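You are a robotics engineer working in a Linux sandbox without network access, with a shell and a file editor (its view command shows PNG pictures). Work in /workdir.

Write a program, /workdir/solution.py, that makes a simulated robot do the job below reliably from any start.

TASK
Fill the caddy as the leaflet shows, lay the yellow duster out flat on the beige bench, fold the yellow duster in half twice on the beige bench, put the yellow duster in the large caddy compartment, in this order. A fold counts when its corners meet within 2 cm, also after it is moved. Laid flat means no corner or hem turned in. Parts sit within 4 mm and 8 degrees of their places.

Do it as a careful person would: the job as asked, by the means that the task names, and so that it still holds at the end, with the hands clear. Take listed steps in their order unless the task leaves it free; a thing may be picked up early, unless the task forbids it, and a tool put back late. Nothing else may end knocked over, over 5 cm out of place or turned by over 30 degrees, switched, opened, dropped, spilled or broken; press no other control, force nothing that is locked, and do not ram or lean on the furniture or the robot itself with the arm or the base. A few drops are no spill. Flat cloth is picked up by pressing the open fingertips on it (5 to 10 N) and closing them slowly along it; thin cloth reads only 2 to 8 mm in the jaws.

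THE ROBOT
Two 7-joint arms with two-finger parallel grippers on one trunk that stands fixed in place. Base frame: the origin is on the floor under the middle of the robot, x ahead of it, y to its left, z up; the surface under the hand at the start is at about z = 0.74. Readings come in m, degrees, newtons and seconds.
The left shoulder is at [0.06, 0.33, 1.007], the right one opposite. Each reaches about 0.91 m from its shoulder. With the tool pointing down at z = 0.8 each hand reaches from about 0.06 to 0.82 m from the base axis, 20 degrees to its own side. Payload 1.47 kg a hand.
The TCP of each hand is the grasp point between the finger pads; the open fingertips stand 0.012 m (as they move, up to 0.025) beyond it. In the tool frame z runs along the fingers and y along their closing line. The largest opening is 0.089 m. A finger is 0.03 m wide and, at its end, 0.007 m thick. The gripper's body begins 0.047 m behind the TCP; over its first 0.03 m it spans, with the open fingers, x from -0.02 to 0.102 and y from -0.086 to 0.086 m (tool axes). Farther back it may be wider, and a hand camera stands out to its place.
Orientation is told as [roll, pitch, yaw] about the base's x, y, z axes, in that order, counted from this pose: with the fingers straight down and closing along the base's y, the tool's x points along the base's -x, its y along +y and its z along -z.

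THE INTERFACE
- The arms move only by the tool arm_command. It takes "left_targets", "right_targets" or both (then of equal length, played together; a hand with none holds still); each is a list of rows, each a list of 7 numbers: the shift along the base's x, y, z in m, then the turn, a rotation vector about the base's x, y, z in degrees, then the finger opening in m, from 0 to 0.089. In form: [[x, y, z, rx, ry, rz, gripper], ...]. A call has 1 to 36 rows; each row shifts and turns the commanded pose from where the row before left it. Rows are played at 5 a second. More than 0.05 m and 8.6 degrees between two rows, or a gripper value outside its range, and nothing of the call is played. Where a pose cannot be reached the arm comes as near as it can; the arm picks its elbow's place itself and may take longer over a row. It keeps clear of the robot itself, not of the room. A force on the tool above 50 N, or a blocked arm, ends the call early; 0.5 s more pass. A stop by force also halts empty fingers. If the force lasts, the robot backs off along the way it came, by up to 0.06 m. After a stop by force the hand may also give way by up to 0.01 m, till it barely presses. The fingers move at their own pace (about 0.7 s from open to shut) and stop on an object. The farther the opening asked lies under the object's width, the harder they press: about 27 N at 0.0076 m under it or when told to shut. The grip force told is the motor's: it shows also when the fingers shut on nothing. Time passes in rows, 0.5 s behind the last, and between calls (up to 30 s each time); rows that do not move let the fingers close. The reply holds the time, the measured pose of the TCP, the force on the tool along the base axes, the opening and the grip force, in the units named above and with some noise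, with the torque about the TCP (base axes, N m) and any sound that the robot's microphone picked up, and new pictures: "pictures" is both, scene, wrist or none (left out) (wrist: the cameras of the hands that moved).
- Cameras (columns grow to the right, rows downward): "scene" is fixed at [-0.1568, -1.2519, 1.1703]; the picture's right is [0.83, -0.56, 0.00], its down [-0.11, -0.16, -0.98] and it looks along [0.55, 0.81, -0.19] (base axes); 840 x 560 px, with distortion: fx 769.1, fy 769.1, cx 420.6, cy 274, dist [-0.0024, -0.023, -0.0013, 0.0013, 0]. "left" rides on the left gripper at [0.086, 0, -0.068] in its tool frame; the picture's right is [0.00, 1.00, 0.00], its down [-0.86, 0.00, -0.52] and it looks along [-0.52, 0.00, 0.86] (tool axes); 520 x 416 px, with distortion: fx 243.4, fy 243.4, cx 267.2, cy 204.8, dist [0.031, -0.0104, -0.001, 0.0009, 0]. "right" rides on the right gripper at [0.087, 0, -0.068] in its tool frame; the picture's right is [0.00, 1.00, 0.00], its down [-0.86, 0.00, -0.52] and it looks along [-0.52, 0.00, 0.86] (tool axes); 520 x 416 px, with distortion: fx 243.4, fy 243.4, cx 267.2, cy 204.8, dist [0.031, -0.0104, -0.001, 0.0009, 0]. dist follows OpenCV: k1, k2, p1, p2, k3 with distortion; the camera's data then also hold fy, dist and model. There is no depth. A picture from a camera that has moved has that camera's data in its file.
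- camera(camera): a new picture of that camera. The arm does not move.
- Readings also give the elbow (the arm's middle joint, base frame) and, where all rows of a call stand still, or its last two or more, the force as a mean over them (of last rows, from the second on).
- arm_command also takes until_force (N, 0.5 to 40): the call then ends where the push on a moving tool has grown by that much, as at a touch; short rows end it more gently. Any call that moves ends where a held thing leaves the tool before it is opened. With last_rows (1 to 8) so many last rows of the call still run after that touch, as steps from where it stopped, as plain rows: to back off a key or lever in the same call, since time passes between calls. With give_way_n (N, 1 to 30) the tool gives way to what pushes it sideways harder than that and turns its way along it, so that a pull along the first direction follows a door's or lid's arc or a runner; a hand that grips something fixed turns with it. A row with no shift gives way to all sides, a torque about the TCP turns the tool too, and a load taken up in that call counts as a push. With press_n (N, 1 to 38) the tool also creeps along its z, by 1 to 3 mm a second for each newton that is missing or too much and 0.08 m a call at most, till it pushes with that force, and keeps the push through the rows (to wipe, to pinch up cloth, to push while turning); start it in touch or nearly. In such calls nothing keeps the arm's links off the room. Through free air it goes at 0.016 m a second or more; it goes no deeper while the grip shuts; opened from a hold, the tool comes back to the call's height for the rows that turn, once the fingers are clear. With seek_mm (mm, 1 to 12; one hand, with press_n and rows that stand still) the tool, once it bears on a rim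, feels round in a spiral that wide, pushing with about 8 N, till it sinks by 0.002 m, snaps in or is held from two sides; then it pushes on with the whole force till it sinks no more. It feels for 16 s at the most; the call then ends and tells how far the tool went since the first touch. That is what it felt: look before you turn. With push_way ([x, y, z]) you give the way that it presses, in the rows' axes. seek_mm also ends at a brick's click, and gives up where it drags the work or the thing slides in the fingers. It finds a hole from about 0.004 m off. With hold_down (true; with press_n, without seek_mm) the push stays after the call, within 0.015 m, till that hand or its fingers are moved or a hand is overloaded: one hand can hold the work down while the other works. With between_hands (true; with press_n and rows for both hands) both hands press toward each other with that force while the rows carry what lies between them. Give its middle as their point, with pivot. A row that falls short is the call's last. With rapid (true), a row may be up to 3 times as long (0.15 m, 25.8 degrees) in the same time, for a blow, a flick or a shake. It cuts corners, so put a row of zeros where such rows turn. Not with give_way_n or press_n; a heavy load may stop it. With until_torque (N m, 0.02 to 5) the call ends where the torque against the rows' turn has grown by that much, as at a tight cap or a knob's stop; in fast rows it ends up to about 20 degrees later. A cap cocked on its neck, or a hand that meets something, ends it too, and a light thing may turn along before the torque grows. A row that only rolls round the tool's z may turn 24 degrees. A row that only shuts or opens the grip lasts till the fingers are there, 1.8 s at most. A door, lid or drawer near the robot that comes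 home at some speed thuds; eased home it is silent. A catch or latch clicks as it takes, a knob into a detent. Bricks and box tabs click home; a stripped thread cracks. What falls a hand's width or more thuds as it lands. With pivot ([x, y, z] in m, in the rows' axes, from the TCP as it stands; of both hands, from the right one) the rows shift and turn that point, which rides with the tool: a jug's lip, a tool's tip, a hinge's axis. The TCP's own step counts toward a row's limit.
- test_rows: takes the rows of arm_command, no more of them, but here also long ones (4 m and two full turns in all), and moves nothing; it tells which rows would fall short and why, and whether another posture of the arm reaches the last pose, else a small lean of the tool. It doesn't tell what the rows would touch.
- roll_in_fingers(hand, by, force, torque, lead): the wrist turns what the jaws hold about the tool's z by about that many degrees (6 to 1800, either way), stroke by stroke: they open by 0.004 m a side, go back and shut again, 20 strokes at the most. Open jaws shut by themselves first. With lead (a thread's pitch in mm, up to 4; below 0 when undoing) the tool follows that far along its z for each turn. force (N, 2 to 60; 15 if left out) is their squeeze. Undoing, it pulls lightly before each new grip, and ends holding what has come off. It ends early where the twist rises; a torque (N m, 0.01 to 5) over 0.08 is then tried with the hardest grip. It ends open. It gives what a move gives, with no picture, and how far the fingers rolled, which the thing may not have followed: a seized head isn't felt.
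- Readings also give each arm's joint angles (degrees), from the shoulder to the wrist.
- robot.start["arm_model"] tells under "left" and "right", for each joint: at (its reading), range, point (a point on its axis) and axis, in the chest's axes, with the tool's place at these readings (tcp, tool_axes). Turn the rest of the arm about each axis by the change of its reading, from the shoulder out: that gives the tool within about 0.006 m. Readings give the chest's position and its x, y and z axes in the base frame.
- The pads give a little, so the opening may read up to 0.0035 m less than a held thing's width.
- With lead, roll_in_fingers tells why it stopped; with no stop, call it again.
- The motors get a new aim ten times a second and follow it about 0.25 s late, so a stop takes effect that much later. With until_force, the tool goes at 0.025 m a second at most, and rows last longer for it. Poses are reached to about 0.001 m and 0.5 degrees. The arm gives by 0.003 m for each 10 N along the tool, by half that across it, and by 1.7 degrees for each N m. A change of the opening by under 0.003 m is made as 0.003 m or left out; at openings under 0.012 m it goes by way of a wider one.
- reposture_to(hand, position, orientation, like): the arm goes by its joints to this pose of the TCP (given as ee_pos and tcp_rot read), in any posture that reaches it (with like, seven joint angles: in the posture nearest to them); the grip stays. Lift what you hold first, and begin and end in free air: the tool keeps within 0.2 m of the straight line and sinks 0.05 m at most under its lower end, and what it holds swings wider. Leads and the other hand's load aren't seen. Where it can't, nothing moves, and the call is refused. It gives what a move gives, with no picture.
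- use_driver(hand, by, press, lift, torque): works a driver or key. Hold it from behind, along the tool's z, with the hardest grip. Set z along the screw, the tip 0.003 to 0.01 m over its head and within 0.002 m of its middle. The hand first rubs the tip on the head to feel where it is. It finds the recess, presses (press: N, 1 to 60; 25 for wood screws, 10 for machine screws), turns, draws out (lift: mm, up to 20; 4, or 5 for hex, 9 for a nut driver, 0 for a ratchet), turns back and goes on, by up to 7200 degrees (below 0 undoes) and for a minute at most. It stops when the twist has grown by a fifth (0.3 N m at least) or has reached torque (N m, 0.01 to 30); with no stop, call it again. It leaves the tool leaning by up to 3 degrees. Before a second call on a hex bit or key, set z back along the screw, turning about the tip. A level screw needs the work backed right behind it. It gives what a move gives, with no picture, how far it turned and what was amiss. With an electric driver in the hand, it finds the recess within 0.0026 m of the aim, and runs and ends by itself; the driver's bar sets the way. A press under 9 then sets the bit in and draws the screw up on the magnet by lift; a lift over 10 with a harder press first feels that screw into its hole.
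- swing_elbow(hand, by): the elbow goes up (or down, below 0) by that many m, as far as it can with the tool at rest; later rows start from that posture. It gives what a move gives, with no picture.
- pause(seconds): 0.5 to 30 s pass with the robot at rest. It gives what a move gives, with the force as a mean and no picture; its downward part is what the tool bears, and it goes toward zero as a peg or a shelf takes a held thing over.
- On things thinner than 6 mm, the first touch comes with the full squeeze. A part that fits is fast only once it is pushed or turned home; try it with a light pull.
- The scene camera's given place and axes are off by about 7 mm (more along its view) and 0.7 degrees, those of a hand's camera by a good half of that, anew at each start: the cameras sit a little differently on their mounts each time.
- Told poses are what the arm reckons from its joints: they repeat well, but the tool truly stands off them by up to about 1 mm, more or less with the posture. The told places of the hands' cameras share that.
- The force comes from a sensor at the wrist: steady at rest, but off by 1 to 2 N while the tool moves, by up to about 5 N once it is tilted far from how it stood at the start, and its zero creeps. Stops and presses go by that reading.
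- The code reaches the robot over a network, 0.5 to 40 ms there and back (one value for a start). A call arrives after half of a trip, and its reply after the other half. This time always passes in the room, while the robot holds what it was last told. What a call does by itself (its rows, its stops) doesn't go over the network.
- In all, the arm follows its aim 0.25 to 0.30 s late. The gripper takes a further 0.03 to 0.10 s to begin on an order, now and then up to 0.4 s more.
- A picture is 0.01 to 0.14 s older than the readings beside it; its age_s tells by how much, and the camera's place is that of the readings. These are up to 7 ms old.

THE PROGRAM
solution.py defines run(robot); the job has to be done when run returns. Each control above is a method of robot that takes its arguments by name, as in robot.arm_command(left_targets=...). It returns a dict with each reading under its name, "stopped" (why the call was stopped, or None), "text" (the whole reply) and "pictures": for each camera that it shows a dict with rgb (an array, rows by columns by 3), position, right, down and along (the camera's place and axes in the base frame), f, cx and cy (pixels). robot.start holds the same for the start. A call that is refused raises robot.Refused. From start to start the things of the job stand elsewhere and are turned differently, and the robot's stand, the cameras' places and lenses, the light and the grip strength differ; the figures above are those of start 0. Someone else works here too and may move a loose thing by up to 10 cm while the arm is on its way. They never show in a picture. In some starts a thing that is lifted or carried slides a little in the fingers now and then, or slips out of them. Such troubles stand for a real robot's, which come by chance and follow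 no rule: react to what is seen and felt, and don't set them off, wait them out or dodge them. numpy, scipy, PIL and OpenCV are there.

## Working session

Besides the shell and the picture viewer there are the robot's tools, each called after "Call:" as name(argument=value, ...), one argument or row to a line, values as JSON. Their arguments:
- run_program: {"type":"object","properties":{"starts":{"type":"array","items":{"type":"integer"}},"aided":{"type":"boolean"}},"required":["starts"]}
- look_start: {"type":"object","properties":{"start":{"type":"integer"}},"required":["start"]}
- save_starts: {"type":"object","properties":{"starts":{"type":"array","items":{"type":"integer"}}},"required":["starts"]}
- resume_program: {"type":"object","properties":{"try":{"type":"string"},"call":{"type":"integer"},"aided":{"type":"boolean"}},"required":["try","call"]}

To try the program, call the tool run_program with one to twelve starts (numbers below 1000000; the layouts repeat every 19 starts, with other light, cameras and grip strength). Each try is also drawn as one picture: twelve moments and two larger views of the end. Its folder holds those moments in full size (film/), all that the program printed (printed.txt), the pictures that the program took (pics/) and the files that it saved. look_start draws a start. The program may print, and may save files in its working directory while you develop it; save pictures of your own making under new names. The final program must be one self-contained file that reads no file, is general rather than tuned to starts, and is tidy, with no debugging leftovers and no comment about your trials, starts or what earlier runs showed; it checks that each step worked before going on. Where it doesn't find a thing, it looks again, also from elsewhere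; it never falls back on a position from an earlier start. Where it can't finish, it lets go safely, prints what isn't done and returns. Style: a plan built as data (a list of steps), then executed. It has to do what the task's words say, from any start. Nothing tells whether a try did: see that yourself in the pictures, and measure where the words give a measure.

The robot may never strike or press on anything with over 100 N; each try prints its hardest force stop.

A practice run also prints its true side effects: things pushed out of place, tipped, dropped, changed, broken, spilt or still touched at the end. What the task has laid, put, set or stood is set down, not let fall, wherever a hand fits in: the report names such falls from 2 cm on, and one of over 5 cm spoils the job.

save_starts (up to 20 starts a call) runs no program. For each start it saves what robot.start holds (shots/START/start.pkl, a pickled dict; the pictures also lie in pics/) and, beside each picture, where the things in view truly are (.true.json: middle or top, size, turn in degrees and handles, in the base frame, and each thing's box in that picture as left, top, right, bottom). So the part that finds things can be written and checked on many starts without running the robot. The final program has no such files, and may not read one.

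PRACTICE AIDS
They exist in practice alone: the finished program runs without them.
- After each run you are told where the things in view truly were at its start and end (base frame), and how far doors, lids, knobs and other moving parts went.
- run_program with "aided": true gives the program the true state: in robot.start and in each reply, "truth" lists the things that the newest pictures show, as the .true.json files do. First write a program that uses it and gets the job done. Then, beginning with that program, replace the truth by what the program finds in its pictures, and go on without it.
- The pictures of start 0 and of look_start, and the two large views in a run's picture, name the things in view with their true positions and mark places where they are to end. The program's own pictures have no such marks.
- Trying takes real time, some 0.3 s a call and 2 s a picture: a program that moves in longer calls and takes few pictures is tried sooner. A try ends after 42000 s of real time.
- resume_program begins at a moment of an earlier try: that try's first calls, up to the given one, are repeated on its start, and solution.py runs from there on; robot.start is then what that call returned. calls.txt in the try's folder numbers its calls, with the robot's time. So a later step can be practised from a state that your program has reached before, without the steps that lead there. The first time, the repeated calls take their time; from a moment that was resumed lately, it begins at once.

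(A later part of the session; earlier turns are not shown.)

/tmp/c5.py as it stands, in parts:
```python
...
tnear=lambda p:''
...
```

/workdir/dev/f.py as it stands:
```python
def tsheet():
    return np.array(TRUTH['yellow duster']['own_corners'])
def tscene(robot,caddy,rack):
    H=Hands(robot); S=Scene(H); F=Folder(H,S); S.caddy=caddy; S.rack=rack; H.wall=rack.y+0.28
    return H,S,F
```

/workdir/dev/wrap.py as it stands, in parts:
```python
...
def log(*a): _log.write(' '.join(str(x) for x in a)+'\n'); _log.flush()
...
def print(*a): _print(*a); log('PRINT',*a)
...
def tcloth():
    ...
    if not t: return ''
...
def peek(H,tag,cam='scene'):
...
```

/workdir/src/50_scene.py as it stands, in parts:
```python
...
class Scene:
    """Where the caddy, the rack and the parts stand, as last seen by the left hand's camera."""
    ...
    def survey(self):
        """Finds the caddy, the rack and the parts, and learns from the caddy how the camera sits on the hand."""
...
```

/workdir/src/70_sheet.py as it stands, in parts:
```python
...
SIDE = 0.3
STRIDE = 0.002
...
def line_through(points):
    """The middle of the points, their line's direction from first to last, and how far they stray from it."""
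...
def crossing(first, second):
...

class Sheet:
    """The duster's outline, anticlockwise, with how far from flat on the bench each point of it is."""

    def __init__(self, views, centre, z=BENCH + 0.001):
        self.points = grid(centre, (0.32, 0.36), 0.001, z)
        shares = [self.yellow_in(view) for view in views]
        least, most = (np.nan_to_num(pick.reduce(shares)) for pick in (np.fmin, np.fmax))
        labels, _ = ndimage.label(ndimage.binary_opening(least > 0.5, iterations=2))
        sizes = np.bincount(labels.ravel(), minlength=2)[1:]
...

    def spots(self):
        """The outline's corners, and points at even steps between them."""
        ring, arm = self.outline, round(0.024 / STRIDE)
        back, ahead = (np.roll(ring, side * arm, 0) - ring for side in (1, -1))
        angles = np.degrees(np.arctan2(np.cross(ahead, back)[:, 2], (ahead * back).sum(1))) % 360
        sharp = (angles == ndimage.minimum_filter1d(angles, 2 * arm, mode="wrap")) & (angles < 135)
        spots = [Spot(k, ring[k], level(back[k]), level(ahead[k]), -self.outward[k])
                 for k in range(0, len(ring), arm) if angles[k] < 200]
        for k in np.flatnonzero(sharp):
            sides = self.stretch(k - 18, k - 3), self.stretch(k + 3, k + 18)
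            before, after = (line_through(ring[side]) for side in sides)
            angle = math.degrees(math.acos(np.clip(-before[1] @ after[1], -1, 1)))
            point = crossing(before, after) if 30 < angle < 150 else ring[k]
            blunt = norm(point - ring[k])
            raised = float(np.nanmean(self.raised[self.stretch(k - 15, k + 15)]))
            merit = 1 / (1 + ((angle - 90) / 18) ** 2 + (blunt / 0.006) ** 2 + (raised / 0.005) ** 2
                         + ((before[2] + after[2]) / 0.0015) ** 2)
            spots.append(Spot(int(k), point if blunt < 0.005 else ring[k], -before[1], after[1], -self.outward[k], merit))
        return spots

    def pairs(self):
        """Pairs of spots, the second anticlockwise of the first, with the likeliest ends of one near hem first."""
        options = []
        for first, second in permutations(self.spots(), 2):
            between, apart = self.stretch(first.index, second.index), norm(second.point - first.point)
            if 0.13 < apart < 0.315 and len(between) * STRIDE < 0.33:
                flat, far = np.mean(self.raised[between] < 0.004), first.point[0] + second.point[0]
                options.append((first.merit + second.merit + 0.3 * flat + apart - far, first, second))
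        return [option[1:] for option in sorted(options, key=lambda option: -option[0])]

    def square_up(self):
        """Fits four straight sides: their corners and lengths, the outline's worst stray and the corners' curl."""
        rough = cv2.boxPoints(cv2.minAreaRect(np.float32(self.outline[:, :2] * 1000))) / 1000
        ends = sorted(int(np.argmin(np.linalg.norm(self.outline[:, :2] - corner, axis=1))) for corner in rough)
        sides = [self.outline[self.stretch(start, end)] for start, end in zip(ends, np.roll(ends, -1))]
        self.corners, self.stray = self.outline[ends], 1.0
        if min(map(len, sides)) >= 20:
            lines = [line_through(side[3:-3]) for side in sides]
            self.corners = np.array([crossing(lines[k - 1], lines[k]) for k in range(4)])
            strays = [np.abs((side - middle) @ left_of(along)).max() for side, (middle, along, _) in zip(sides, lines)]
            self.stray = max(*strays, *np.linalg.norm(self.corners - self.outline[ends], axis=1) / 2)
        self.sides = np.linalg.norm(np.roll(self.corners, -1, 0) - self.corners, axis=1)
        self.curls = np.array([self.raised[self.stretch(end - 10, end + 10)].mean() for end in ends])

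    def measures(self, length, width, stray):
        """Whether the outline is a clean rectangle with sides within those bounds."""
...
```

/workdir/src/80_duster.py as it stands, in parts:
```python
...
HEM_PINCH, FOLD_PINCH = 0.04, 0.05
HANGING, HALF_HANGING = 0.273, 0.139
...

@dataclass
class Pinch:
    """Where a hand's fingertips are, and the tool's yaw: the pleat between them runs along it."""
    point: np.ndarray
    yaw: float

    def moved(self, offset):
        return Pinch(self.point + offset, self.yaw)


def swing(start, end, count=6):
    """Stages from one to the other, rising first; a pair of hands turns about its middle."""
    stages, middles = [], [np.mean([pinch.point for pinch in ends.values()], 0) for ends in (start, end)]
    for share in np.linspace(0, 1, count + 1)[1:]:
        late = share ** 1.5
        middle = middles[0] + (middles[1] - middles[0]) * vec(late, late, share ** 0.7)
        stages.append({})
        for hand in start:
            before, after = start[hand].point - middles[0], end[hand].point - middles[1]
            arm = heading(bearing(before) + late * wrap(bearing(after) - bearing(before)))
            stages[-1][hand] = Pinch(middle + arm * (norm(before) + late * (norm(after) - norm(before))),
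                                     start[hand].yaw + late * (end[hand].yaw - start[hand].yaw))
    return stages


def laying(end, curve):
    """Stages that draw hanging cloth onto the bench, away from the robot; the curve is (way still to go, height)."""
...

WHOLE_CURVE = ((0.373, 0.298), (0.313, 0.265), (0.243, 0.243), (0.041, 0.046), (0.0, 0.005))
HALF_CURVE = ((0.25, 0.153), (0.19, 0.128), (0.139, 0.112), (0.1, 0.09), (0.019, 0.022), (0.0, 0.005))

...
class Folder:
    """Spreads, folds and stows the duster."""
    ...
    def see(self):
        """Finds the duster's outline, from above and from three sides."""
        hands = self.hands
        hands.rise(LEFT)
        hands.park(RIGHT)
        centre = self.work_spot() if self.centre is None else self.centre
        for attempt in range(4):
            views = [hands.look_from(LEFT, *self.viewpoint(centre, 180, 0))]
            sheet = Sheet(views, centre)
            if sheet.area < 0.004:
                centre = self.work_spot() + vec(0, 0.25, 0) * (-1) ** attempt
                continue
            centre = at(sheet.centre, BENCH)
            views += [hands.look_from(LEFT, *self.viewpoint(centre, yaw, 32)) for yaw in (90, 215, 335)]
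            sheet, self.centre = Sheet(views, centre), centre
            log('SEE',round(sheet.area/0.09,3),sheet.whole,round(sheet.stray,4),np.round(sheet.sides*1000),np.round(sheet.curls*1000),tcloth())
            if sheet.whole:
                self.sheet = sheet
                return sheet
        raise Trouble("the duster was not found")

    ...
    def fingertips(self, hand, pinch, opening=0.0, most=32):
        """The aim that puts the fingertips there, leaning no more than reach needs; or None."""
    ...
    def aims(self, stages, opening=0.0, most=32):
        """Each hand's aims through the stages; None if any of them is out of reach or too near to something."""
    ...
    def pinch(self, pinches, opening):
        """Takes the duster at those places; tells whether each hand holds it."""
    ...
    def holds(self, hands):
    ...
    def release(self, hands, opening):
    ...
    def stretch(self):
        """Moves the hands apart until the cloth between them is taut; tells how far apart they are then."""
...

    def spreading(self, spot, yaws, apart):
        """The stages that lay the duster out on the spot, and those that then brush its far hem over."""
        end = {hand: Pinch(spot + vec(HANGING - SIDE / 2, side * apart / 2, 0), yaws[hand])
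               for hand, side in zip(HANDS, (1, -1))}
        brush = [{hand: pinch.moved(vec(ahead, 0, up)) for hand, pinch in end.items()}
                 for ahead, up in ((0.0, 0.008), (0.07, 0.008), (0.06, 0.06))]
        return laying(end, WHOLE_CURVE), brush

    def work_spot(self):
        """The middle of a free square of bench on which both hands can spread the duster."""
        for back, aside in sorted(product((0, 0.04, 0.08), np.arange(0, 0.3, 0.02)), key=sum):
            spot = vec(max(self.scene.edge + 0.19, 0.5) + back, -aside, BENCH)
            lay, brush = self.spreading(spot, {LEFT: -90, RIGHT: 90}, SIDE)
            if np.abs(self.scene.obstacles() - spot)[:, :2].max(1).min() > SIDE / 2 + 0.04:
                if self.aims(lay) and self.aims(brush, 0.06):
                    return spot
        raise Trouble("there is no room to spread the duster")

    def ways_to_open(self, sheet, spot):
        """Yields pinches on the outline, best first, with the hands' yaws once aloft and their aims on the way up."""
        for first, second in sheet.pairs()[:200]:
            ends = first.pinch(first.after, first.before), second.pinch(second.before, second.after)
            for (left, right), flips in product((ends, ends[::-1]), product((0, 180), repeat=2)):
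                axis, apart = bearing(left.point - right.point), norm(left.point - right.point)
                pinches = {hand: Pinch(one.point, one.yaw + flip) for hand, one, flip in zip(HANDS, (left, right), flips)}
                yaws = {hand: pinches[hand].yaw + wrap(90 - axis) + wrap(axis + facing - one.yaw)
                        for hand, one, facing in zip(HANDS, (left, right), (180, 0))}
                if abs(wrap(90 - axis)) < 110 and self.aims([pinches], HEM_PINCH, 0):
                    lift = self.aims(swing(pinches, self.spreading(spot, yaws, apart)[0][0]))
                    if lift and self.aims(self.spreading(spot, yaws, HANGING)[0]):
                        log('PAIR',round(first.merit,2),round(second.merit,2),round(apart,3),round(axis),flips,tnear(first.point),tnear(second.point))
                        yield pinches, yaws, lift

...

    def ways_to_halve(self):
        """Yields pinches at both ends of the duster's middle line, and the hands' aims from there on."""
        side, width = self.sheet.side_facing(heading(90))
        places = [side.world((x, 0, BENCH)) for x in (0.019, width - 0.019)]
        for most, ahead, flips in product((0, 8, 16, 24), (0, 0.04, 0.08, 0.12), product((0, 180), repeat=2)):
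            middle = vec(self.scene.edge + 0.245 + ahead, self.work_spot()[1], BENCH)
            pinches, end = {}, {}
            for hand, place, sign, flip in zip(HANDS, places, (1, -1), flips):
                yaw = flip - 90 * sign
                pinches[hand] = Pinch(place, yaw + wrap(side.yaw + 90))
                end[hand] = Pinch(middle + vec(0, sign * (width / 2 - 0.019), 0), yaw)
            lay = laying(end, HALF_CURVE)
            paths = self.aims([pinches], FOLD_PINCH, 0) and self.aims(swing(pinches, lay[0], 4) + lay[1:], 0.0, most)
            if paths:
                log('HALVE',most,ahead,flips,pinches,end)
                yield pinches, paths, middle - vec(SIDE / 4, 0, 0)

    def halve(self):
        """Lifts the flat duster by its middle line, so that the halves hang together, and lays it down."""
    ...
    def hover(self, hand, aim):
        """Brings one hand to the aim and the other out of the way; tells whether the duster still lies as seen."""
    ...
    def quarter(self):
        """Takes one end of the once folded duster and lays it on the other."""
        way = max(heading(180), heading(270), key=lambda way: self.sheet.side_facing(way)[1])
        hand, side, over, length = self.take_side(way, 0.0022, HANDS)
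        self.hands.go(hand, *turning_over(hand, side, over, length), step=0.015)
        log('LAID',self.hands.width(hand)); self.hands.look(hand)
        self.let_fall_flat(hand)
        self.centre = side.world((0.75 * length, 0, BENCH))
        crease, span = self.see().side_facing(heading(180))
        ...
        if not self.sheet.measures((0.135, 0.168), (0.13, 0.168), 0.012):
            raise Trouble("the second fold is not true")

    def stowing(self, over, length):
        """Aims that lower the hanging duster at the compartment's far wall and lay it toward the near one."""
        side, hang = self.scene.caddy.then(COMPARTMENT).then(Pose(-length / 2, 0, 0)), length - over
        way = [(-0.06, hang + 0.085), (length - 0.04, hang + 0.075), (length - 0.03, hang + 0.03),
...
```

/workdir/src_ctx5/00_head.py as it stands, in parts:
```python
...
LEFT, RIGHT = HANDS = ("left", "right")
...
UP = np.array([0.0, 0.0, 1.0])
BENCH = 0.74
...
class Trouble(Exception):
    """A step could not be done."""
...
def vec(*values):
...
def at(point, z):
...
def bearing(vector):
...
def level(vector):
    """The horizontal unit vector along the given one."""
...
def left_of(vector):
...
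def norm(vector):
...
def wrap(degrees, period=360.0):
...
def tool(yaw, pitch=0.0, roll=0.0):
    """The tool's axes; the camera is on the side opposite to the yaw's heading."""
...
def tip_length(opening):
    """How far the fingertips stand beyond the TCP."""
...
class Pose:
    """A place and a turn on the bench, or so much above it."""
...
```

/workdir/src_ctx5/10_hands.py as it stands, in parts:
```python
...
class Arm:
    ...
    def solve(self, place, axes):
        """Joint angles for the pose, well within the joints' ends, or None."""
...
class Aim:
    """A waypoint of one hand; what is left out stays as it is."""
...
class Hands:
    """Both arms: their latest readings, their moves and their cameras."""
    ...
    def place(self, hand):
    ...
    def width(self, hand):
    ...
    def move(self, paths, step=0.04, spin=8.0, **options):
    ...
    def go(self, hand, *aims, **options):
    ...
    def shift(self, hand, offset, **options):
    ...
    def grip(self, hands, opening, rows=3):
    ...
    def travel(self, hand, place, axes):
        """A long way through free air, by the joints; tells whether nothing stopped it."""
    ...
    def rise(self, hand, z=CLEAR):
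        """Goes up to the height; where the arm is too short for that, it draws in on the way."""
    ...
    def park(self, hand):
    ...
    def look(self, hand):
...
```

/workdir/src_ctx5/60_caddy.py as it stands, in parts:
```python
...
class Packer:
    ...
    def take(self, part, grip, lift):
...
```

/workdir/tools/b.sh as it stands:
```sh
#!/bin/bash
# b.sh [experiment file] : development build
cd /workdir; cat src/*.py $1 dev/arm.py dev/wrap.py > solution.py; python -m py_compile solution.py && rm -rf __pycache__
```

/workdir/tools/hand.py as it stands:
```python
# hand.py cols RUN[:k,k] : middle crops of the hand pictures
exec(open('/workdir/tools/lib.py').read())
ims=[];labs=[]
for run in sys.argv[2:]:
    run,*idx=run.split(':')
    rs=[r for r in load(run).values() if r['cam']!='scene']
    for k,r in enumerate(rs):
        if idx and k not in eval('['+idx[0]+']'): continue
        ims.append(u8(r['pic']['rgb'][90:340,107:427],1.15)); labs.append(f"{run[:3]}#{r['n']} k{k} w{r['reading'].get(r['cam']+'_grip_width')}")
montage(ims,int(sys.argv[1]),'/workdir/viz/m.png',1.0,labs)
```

View /workdir/viz/m.png

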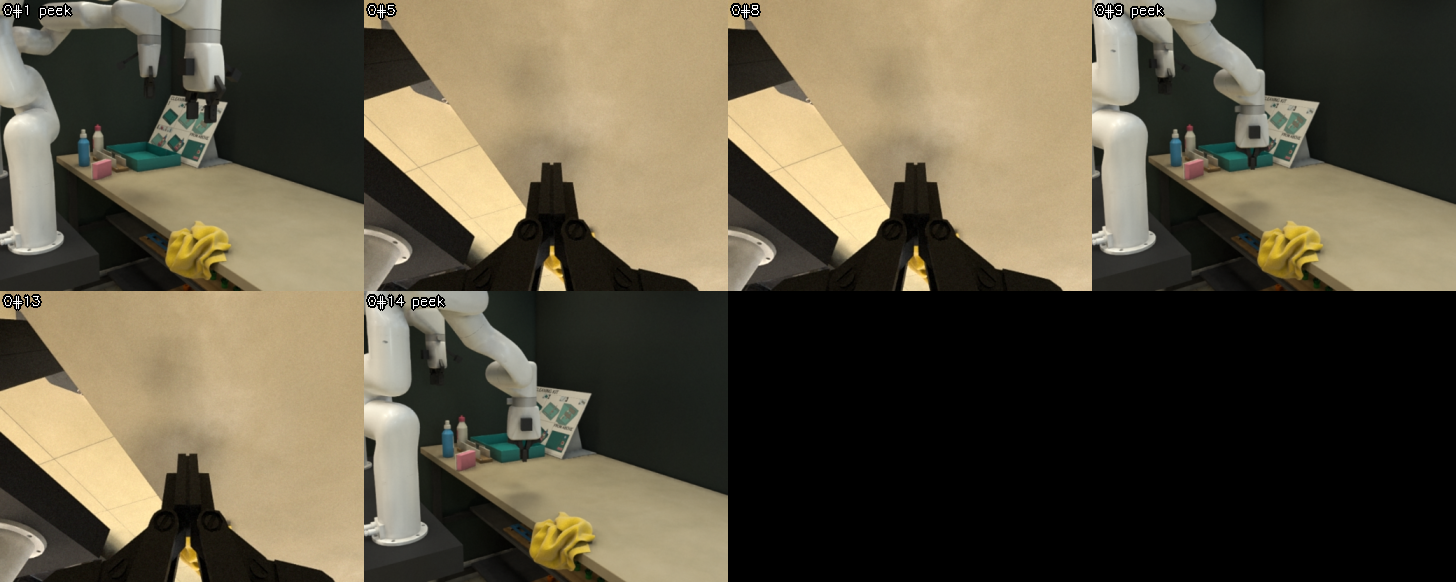

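```bash
cd /workdir && sed -n '215,224p' runs/046_start0/calls.txt; grep -E '#22[0-3] ' runs/046_start0/log.txt | cut -c1-200; wc -l runs/046_start0/calls.txt; grep -c '  #' runs/046_start0/log.txt; grep -n 'hardest' runs/046_start0/log.txt | head -2 | cut -c1-300; sed -n '215,226p' runs/050_start0/calls.txt; diff <(head -222 runs/046_start0/calls.txt) <(head -222 runs/050_start0/calls.txt) | head -10
```

```text
215 423.2 s arm_command
216 423.2 s camera
217 426.4 s reposture_to
218 427.2 s arm_command
219 427.2 s camera
220 432.9 s reposture_to
221 433.6 s arm_command
222 433.6 s camera
223 440.4 s reposture_to
224 443.8 s reposture_to
  #220 433s/632 travel<look_from<see l:[ 0.4997 -0.096  1.0717] [ 0.  0. -25.1] F[ 0.6 -0.7 -0.4] T[0.09 0.1 0. ] w0.0595 j[41, 31, 5, 57, -3, 92, -160]
  #221 434s/632 wait<look_from<see l:[ 0.4997 -0.096  1.0719] [ 0.  0. -25.] F[ 0.5 -0.8 -0.4] T[0.11 0.07 0.01] w0.0595 j[41, 31, 5, 57, -3, 92, -160]
  #222 camera left look_from<see<spread
  #223 440s/637 travel<pinch<open_out l:[0.4625 0.0028 0.9537] [ 0.1 -0.2 -93.9] F[ 0. -1. -0.3] T[0.13 0.02 0.01] w0.0595 j[38, 10, 1, 107, 0, 63, 125]
288 runs/046_start0/calls.txt
288
215 446.7 s arm_command
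216 446.7 s camera
217 449.9 s reposture_to
218 450.7 s arm_command
219 450.7 s camera
220 456.3 s reposture_to
221 457.1 s arm_command
222 457.1 s camera
223 457.1 s camera
224 461.1 s reposture_to
225 462.9 s reposture_to
226 464.4 s arm_command
66,222c66,222
< 66 116.5 s arm_command
< 67 116.6 s camera
< 68 116.7 s camera
< 69 119.7 s arm_command
< 70 121.8 s arm_command
< 71 125.0 s arm_command
< 72 126.1 s arm_command
< 73 127.8 s arm_command
< 74 129.7 s reposture_to
```

```bash
cd /workdir && cat > dev/r.py <<'E'
def run(robot):
    H,S,F=tscene(robot,Pose(0.52,0.41,0),Pose(0.3615,0.41,0)); F.unmoved=lambda h:True
    peek(H,'start'); C=tsheet(); mid=C.mean(0)
    H.park(RIGHT)
    for k in (3,0):
        out=level(C[k]-mid); tipc=at(C[k],BENCH); hand=LEFT
        ax=min((tool(bearing(out)+s) for s in (90,-90)),key=lambda a:abs((H.arm[hand].solve(tipc+UP*0.03,a) if H.arm[hand].solve(tipc+UP*0.03,a) is not None else np.full(7,999))[6]))
        P=lambda d,h,o=0.0:Aim(tipc+out*d+UP*(h+tip_length(o)),ax,o)
        H.rise(hand); H.travel(hand,P(-0.07,0.15).place,ax); H.go(hand,P(-0.07,0.15),P(-0.07,0.1))
        def iron():
            H.go(hand,P(-0.07,0.02)); H.go(hand,P(-0.07,0.004),P(0.015,0.004),P(0.015,0.03),P(0.03,0.08),step=0.01); H.look(hand); peek(H,'stroked')
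            H.go(hand,P(-0.012,0.04),P(-0.012,0.006),step=0.02); H.move({hand:[Aim()]*10},press_n=8); log('Z',H.place(hand)[2]-tip_length(0)-BENCH)
            H.go(hand,P(-0.012,0.04),P(0.03,0.08)); H.look(hand); peek(H,'pressed')
        if k==3: iron()
        H.go(hand,P(-0.02,0.05,0.04),P(-0.02,0.0045,0.04)); H.move({hand:[Aim()]*3+[Aim(opening=0.0)]*3},press_n=7); log('PINCH',H.width(hand))
        H.shift(hand,UP*0.02); H.robot.pause(seconds=3); H.shift(hand,-UP*0.015); H.grip([hand],0.05); H.shift(hand,UP*0.08); H.look(hand); peek(H,'pinched')
        C2=tsheet(); tipc=at(C2[(k+2)%4]+out*0.424,BENCH)
        H.go(hand,P(-0.07,0.1)); iron()
    H.robot.pause(seconds=10); peek(H,'later')
E
tools/b.sh "dev/f.py dev/r.py"
```

```text
(no output)
```

Call:
resume_program(
  try="026_start1",
  call=63,
  aided=true,
)

```text
start 1: the program ran to its end; ended at 196 s after 56 calls; force stops 0; side effects: none; picture: runs/051_start1/film.png
truly, at the start (base frame, m): caddy middle [0.52, 0.41, 0.765], turned -90.0 degrees; long divider middle [0.344, 0.41, 0.765], turned -90.0 degrees; short divider middle [0.379, 0.476, 0.765], turned -90.0 degrees; short divider middle [0.379, 0.344, 0.765], turned -90.0 degrees; glass spray bottle middle [0.267, 0.348, 0.816], turned -33.0 degrees; cream cleaner bottle middle [0.355, 0.6, 0.811], turned -24.0 degrees; pink sponge middle [0.293, 0.475, 0.77], turned -78.0 degrees; yellow duster middle [0.482, -0.068, 0.754], its own corners [[0.515, 0.018, 0.741], [0.594, -0.031, 0.745], [0.425, -0.22, 0.741], [0.361, 0.004, 0.741]], 40% lying open; beige bench top [0.53, -0.28, 0.74], turned -90.0 degrees; large caddy compartment top [0.52, 0.464, 0.743], turned -90.0 degrees; leaflet middle [0.734,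 0.41, 0.873], turned -90.0 degrees
truly, at the end (base frame, m): caddy middle [0.52, 0.41, 0.765], turned -90.0 degrees; long divider middle [0.344, 0.41, 0.765], turned -90.0 degrees; short divider middle [0.379, 0.476, 0.765], turned -90.0 degrees; glass spray bottle middle [0.267, 0.348, 0.816], turned -33.0 degrees; cream cleaner bottle middle [0.355, 0.6, 0.811], turned -24.0 degrees; yellow duster middle [0.507, -0.075, 0.741], its own corners [[0.359, 0.08, 0.741], [0.355, -0.22, 0.745], [0.657, -0.233, 0.741], [0.66, 0.066, 0.741]], 99% lying open; beige bench top [0.53, -0.28, 0.74], turned -90.0 degrees; large caddy compartment top [0.52, 0.464, 0.743], turned -90.0 degrees
```

```bash
cd /workdir && grep -E '^(PEEK|PINCH|Z|PRINT)' runs/051_start1/log.txt | cut -c1-200; python tools/hand.py 4 051_start1
```

```text
PEEK start open 1.0 top 0.748 gaps [303, 303, 301, 304, 436, 421] [[-153, 156, 0], [-150, -148, 4], [153, -154, 0], [151, 147, 7]]
PEEK stroked open 1.0 top 0.747 gaps [303, 303, 303, 305, 436, 423] [[-154, 155, 0], [-151, -148, 4], [152, -155, 0], [151, 148, 5]]
Z 0.000841360134997915
PEEK pressed open 0.99 top 0.746 gaps [302, 303, 302, 305, 435, 422] [[-153, 155, 0], [-151, -147, 4], [152, -155, 0], [152, 147, 4]]
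PINCH 0.0028
PEEK pinched open 0.99 top 0.747 gaps [301, 301, 296, 300, 434, 414] [[-151, 157, 0], [-150, -144, 4], [151, -154, 0], [149, 142, 0]]
PEEK stroked open 1.0 top 0.747 gaps [301, 301, 299, 304, 434, 419] [[-152, 156, 0], [-151, -145, 4], [150, -155, 0], [152, 144, 0]]
Z 0.000741360134997926
PEEK pressed open 1.0 top 0.747 gaps [301, 301, 298, 304, 434, 418] [[-152, 156, 0], [-151, -145, 4], [150, -155, 0], [152, 143, 0]]
PINCH 0.0
PEEK pinched open 0.99 top 0.747 gaps [301, 302, 299, 302, 434, 418] [[-150, 158, 0], [-153, -144, 4], [149, -157, 0], [152, 143, 0]]
PEEK stroked open 0.99 top 0.747 gaps [301, 302, 299, 302, 434, 418] [[-150, 158, 0], [-153, -144, 4], [149, -157, 0], [152, 143, 0]]
Z 0.0013413601349978599
PEEK pressed open 0.99 top 0.747 gaps [300, 302, 299, 301, 432, 418] [[-149, 157, 0], [-153, -143, 4], [149, -156, 0], [152, 143, 0]]
PEEK later open 0.99 top 0.747 gaps [300, 302, 299, 301, 432, 418] [[-149, 157, 0], [-153, -143, 4], [149, -156, 0], [152, 143, 0]]
```

View /workdir/viz/m.png

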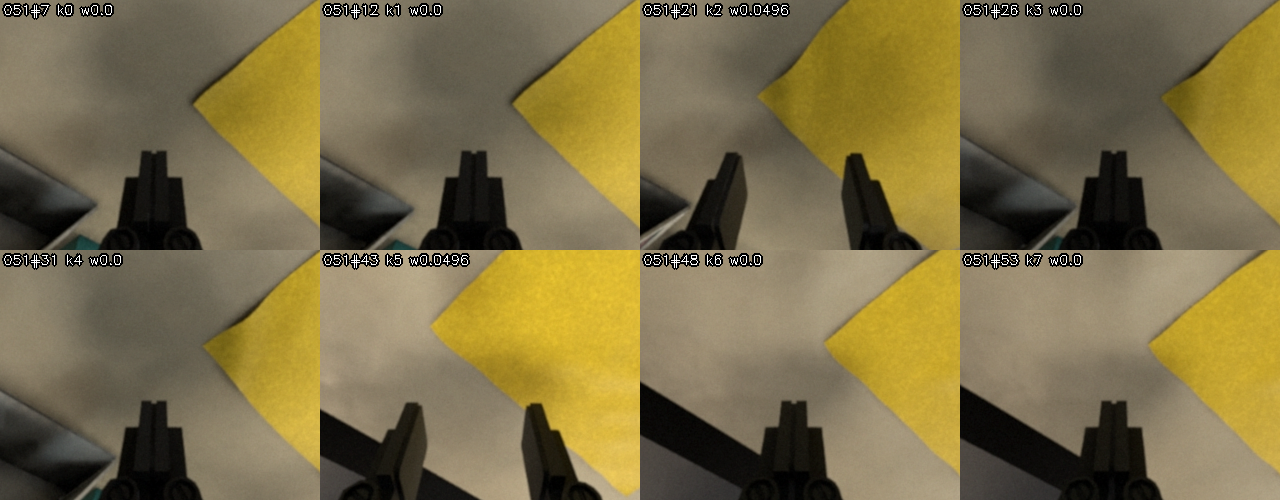

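```bash
cd /workdir && mkdir -p src_ctx6 && cp src/*.py src_ctx6/ && python - <<'E'
import re
p='src/70_sheet.py'; s=open(p).read()
a=s.index('@dataclass\nclass Spot:'); b=s.index('class Sheet:')
s=s[:a]+'''@dataclass
class Pinch:
    """Where a hand's fingertips are, and the tool's yaw: the pleat between them runs along it."""
    point: np.ndarray
    yaw: float

    def moved(self, offset):
        return Pinch(self.point + offset, self.yaw)


'''+s[b:]
a=s.index('    def spots(self):'); b=s.index('    def square_up(self):')
s=s[:a]+'''    def spots(self):
        """Places on the outline, each with how much it looks like a true corner."""
        ring, arm = self.outline, round(0.024 / STRIDE)
        back, ahead = (np.roll(ring, side * arm, 0) - ring for side in (1, -1))
        angles = np.degrees(np.arctan2(np.cross(ahead, back)[:, 2], (ahead * back).sum(1))) % 360
        sharp = (angles == ndimage.minimum_filter1d(angles, 2 * arm, mode="wrap")) & (angles < 135)
        spots = [(k, 0.0) for k in range(0, len(ring), arm) if 150 < angles[k] < 200]
        for k in np.flatnonzero(sharp):
            sides = self.stretch(k - 18, k - 3), self.stretch(k + 3, k + 18)
            before, after = (line_through(ring[side]) for side in sides)
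            angle = math.degrees(math.acos(np.clip(-before[1] @ after[1], -1, 1)))
            blunt = norm(crossing(before, after) - ring[k]) if 30 < angle < 150 else 0.0
            raised = float(np.nanmean(self.raised[self.stretch(k - 15, k + 15)]))
            spots.append((int(k), 1 / (1 + ((angle - 90) / 18) ** 2 + (blunt / 0.006) ** 2 + (raised / 0.005) ** 2
                                       + ((before[2] + after[2]) / 0.0015) ** 2)))
        return spots

    def hem_pinch(self, index, way, inward):
        """The pinch so far inside the outline, with its yaw along the outline: anticlockwise for a way of 1."""
        behind, here, ahead = self.outline.take([index - 6 * way, index, index + 6 * way], 0, mode="wrap")
        return Pinch(at(here + inward * way * left_of(level(ahead - behind)), BENCH), bearing(ahead - behind))

    def pairs(self, inward):
        """Pairs of pinches, those first that are likeliest to lie on one near hem; corners are left free to hang."""
        options = []
        for (start, merit), (end, other_merit) in permutations(self.spots(), 2):
            between, (first, second) = self.stretch(start, end), self.outline[[start, end]]
            apart = norm(second - first)
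            if apart < 0.315 and len(between) * STRIDE < 0.33:
                score = merit + other_merit + 0.3 * np.mean(self.raised[between] < 0.004) + apart - first[0] - second[0]
                for inset in (25, 17, 9):
                    pair = (self.hem_pinch(start + inset * (merit > 0), 1, inward),
                            self.hem_pinch(end - inset * (other_merit > 0), -1, inward))
                    if norm(pair[0].point - pair[1].point) > 0.135:
                        options.append((score + 0.004 * inset, pair, (merit, other_merit, inset, first, second)))
        return [option[1:] for option in sorted(options, key=lambda option: -option[0])]

'''+s[b:]
s=s.replace('''        self.curls = np.array([self.raised[self.stretch(end - 10, end + 10)].mean() for end in ends])
''','''        self.blunt = np.linalg.norm(self.corners - self.outline[ends], axis=1)
        self.curls = np.array([self.raised[self.stretch(end - 10, end + 10)].mean() for end in ends])
''')
open(p,'w').write(s)

p='src/80_duster.py'; s=open(p).read()
a=s.index('@dataclass\nclass Pinch:'); b=s.index('def swing(')
s=s[:a]+s[b:]
s=s.replace('''WHOLE_CURVE = ((0.373, 0.298), (0.313, 0.265), (0.243, 0.243), (0.041, 0.046), (0.0, 0.005))
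''','')
a=s.index('    def spreading(self'); b=s.index('    def work_spot(')
s=s[:a]+'''    def spreading(self, spot, yaws, apart):
        """The stages that draw the duster over the bench's edge onto the spot, and those that brush its hem over."""
        end = {hand: Pinch(spot + vec(HANGING - SIDE / 2, side * apart / 2, 0), yaws[hand])
               for hand, side in zip(HANDS, (1, -1))}
        edge = end[LEFT].point[0] - self.scene.edge
        curve = ((edge - 0.08, 0.298), (edge + 0.03, 0.29), (edge + 0.03, 0.2), (edge - 0.1, 0.17), (0.09, 0.08),
                 (0.0, 0.005))
        return laying(end, curve), laying(end, ((0.0, 0.006), (-0.07, 0.006), (-0.06, 0.06)))

'''+s[b:]
a=s.index('    def ways_to_open('); b=s.index('    def ways_to_halve(')
s=s[:a]+'''    def ways_to_open(self, spot, inward):
        """Yields pinches on the outline, best first, with the hands' yaws once aloft and their aims on the way up."""
        for ends, info in self.sheet.pairs(inward)[:400]:
            for (left, right), flips in product((ends, ends[::-1]), product((0, 180), repeat=2)):
                axis, apart = bearing(left.point - right.point), norm(left.point - right.point)
                pinches = {hand: Pinch(one.point, one.yaw + flip) for hand, one, flip in zip(HANDS, (left, right), flips)}
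                yaws = {hand: pinches[hand].yaw + wrap(90 - axis) + wrap(axis + facing - one.yaw)
                        for hand, one, facing in zip(HANDS, (left, right), (180, 0))}
                if abs(wrap(90 - axis)) < 110 and self.aims([pinches], HEM_PINCH, 0):
                    lift = self.aims(swing(pinches, self.spreading(spot, yaws, apart)[0][0]))
                    if lift and all(self.aims(self.spreading(spot, yaws, span)[0]) for span in (apart, SIDE)):
                        log('PAIR',np.round(info[:3],2),round(apart,3),round(axis),flips,tnear(info[3]),tnear(info[4]))
                        yield pinches, yaws, lift

    def open_out(self, inward):
        """Takes the duster by two places on its outline, stretches it in the air and lays it down again."""
        hands, spot = self.hands, self.work_spot()
        pinches, yaws, lift = next(self.ways_to_open(spot, inward), (None,) * 3)
        if pinches is None:
            raise Trouble("the duster cannot be reached")
        if not self.pinch(pinches, HEM_PINCH):
            return self.release(HANDS, HEM_PINCH)
        self.centre = spot
        if not (hands.move(lift) and self.holds(HANDS)):
            log('LOST')
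            hands.move(self.aims(self.spreading(spot, yaws, 0.2)[0][-2:]), step=0.02)
            return self.release(HANDS, HEM_PINCH)
        lay, brush = self.spreading(spot, yaws, self.stretch())
        hands.move(self.aims(lay[1:]), step=0.02)
        hands.grip(HANDS, 0.06)
        hands.move(self.aims(brush, 0.06), step=0.012)

    def iron(self, corner, stroke):
        """Presses a curled corner flat; with `stroke`, the shut fingers first sweep out over it."""
        hands, out = self.hands, level(corner - self.sheet.centre)
        way = [(-0.07, 0.17), (-0.07, 0.02), (-0.07, 0.0035), (0.01, 0.0035), (0.01, 0.025)] if stroke else [(-0.016, 0.17)]
        way += [(-0.016, 0.025), (-0.016, 0.01)]
        for most, hand, twist in product((0, 12, 24), HANDS, (0, 180, 90, 270)):
            paths = self.aims([{hand: Pinch(at(corner + out * far, BENCH + height), bearing(out) + twist)}
                               for far, height in way[1:]], 0.0, most)
            high = self.fingertips(hand, Pinch(at(corner + out * way[0][0], BENCH + way[0][1]), bearing(out) + twist))
            if paths and high:
                log('IRON',hand,most,twist,tnear(corner))
                if self.hover(hand, high):
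                    hands.go(hand, replace(paths[hand][0], opening=0.0), step=0.02)
                    hands.go(hand, *paths[hand][1:], step=0.01)
                    hands.move({hand: [Aim()] * 8}, press_n=6)
                    hands.shift(hand, UP * 0.06)
                return

    def lies_flat(self, leeway):
        sheet = self.sheet
        return (sheet.measures((0.297, 0.32), (0.297, 0.32), 0.007 + 0.001 * leeway)
                and sheet.curls.max() < 0.006 + 0.002 * leeway)

    def spread(self):
        """Lays the duster out flat on the work spot."""
        for attempt in range(10):
            sheet = self.see()
            curled = sheet.corners[(sheet.curls > 0.003) | (sheet.blunt > 0.006)]
            if len(curled) and sheet.measures((0.294, 0.32), (0.294, 0.32), 0.022):
                for corner in curled:
                    self.iron(corner, True)
                sheet = self.see()
            if self.lies_flat(min(attempt, 5)) and norm(sheet.centre - self.work_spot()) < 0.06:
                return
            self.open_out((0.016, 0.018, 0.022)[attempt % 3])
        raise Trouble("the duster does not lie flat")

'''+s[b:]
s=s.replace("np.round(sheet.curls*1000),tcloth())","np.round(sheet.curls*1000),np.round(sheet.blunt*1000),tcloth())")
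s=s.replace('''            raise Trouble("the second fold is not true")
''','''            raise Trouble("the second fold is not true")
        for corner in sorted(self.sheet.corners, key=lambda corner: corner[0])[2:]:
            self.iron(corner, False)
        peek(self.hands,'pressed')
''')
open(p,'w').write(s)
E
cat > dev/e.py <<'E'
def run(robot):
    H=Hands(robot); S=Scene(H); F=Folder(H,S)
    H.park(RIGHT)
    S.survey(); log('MOUNT',H.mount[LEFT].tolist())
    S.where={p:q for p,q in S.where.items() if q.y>S.caddy.y-0.2}
    log('SPOT',F.work_spot())
    try:
        F.spread(); peek(H,'flat'); F.halve(); F.quarter()
    except Trouble as e: print('TROUBLE',e); return
E
tools/b.sh dev/e.py; cat /tmp/c5.py | head -30
```

```text
exec(open('/workdir/tools/lib.py').read())
import time
out=[]
def log(*a): out.append(a)
tnear=lambda p:''
Pinch.__repr__=lambda p:f"({p.point[0]:.3f},{p.point[1]:.3f},{wrap(p.yaw):.0f})"
class Stop(Exception): pass
def stop(*a,**k): raise Stop
class R: pass
def rect(c,hx,hy):
    r=Sheet.__new__(Sheet); r.corners=np.array([c+vec(a*hx,b*hy,0) for a,b in((1,-1),(1,1),(-1,1),(-1,-1))]); return r
for s in range(19):
    d=pickle.load(open(f'shots/{s}/start.pkl','rb')); T=layout(s)
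    r=R(); r.start=d; H=Hands(r); S=Scene(H); F=Folder(H,S)
    S.caddy=tp(T['caddy']); S.rack=tp(T['long divider']).then(Pose(0.0175,0,0)); H.wall=S.rack.y+0.28
    for q in LOOSE: S.where[q]=S.home(q)
    t0=time.time(); c=F.work_spot(); F.sheet=rect(c,.15,.15); F.hover=stop; L=[s,round(S.edge,2),np.round([S.caddy.x,S.caddy.y,S.caddy.yaw],2),c[:2]]
    try:
        p,paths,c2=next(F.ways_to_halve()); L+=[out[-1][1:4]]
        h,y=F.station(0.3,HANDS); L+=[h[0],round(y,2)]
        try: F.slide(Pose(*c2[:2],90),Pose(S.edge+0.125,y,0))
        except Stop: L+=[out[-1][1][0],round(out[-1][4])]
        h2,y2=F.station(0.145,[LEFT]); L+=[round(y2,2)]
        try: F.slide(Pose(S.edge+0.2,y,180),Pose(S.edge+0.05,y2,0))
        except Stop: L+=[out[-1][1][0],round(out[-1][4])]
        A=F.stowing(0.025,0.145); L+=[[round(norm(yaw_and_lean(a.axes)[1])) for a in A]]
        ob=S.obstacles(); L+=[round(1000*min(gripper_gaps(a.place,a.axes,0.021,ob).min() for a in A))]
    except (Trouble,StopIteration) as e: L+=[repr(e)]
    print(*L,round(time.time()-t0,1))
```

```bash
cd /workdir && python /tmp/c5.py
```

```text
0 0.38 [0.66 0.26 0.  ] [ 0.57 -0.16] (0, 0, (0, 0)) l -0.1 l 180 -0.02 l -90 [10, 10, 10, 10, 10, 10, 10, 10, 10] 9 0.7
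1 0.23 [0.52 0.41 0.  ] [ 0.5 -0.1] (0, 0, (0, 0)) l 0.02 l 180 0.02 l -90 [10, 10, 10, 10, 10, 10, 10, 10, 10] 9 0.7
2 0.38 [0.67 0.46 0.  ] [ 0.57 -0.  ] (0, 0, (0, 0)) l -0.02 l 180 -0.02 l -90 [10, 10, 10, 10, 10, 10, 10, 10, 10] 9 0.4
3 0.28 [0.56 0.49 1.  ] [ 0.5 -0. ] (0, 0, (0, 0)) l 0.02 l 180 0.02 l -90 [10, 10, 10, 10, 10, 10, 10, 10, 10] 9 0.4
4 0.33 [0.62 0.35 1.  ] [ 0.52 -0.06] (0, 0, (0, 0)) l 0.0 l 180 0.0 l -90 [10, 10, 10, 10, 10, 10, 10, 10, 10] 9 0.6
5 0.43 [0.71 0.44 1.  ] [ 0.62 -0.02] (0, 0, (0, 0)) l -0.02 l 180 -0.02 l -90 [10, 10, 10, 10, 10, 10, 10, 10, 10] 9 0.6
6 0.23 [ 0.52  0.28 -1.  ] [ 0.5  -0.22] (0, 0.04, (0, 0)) l -0.06 l 180 0.02 l -90 [10, 10, 10, 10, 10, 10, 10, 10, 10] 9 2.5
7 0.38 [0.65 0.41 1.  ] [ 0.57 -0.06] (0, 0, (0, 0)) l -0.02 l 180 -0.02 l -90 [10, 10, 10, 10, 10, 10, 10, 10, 10] 9 0.6
8 0.43 [0.72 0.41 0.  ] [ 0.62 -0.02] (0, 0, (0, 0)) l -0.02 l 180 -0.02 l -90 [10, 10, 10, 10, 10, 10, 10, 10, 10] 9 0.6
9 0.28 [0.56 0.35 1.  ] [ 0.5  -0.08] (0, 0, (0, 0)) l 0.0 l 180 0.02 l -90 [10, 10, 10, 10, 10, 10, 10, 10, 10] 9 0.4
10 0.43 [ 0.71  0.43 -2.  ] [ 0.62 -0.02] (0, 0, (0, 0)) l -0.02 l 180 -0.02 l -90 [10, 10, 10, 10, 10, 10, 10, 10, 10] 9 0.6
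11 0.33 [0.62 0.41 0.  ] [ 0.52 -0.02] (0, 0, (0, 0)) l 0.0 l 180 0.0 l -90 [10, 10, 10, 10, 10, 10, 10, 10, 10] 9 0.5
12 0.38 [0.67 0.36 0.  ] [ 0.57 -0.06] (0, 0, (0, 0)) l -0.02 l 180 -0.02 l -90 [10, 10, 10, 10, 10, 10, 10, 10, 10] 9 0.6
13 0.28 [0.57 0.46 0.  ] [ 0.5 -0. ] (0, 0, (0, 0)) l 0.02 l 180 0.02 l -90 [10, 10, 10, 10, 10, 10, 10, 10, 10] 9 0.4
14 0.23 [0.52 0.46 0.  ] [ 0.5  -0.06] (0, 0, (0, 0)) l 0.02 l 180 0.02 l -90 [10, 10, 10, 10, 10, 10, 10, 10, 10] 9 0.7
15 0.33 [0.62 0.41 0.  ] [ 0.52 -0.02] (0, 0, (0, 0)) l 0.0 l 180 0.0 l -90 [10, 10, 10, 10, 10, 10, 10, 10, 10] 9 0.4
16 0.23 [0.52 0.51 0.  ] [ 0.5 -0. ] (0, 0, (0, 0)) l 0.02 l 180 0.02 l -90 [10, 10, 10, 10, 10, 10, 10, 10, 10] 9 0.4
17 0.23 [ 0.51  0.38 -1.  ] [ 0.5  -0.16] (0, 0.04, (0, 0)) l 0.02 l 180 0.02 l -90 [10, 10, 10, 10, 10, 10, 10, 10, 10] 9 2.1
18 0.38 [0.66 0.4  2.  ] [ 0.57 -0.06] (0, 0, (0, 0)) l -0.02 l 180 -0.02 l -90 [10, 10, 10, 10, 10, 10, 10, 10, 10] 9 0.7
```

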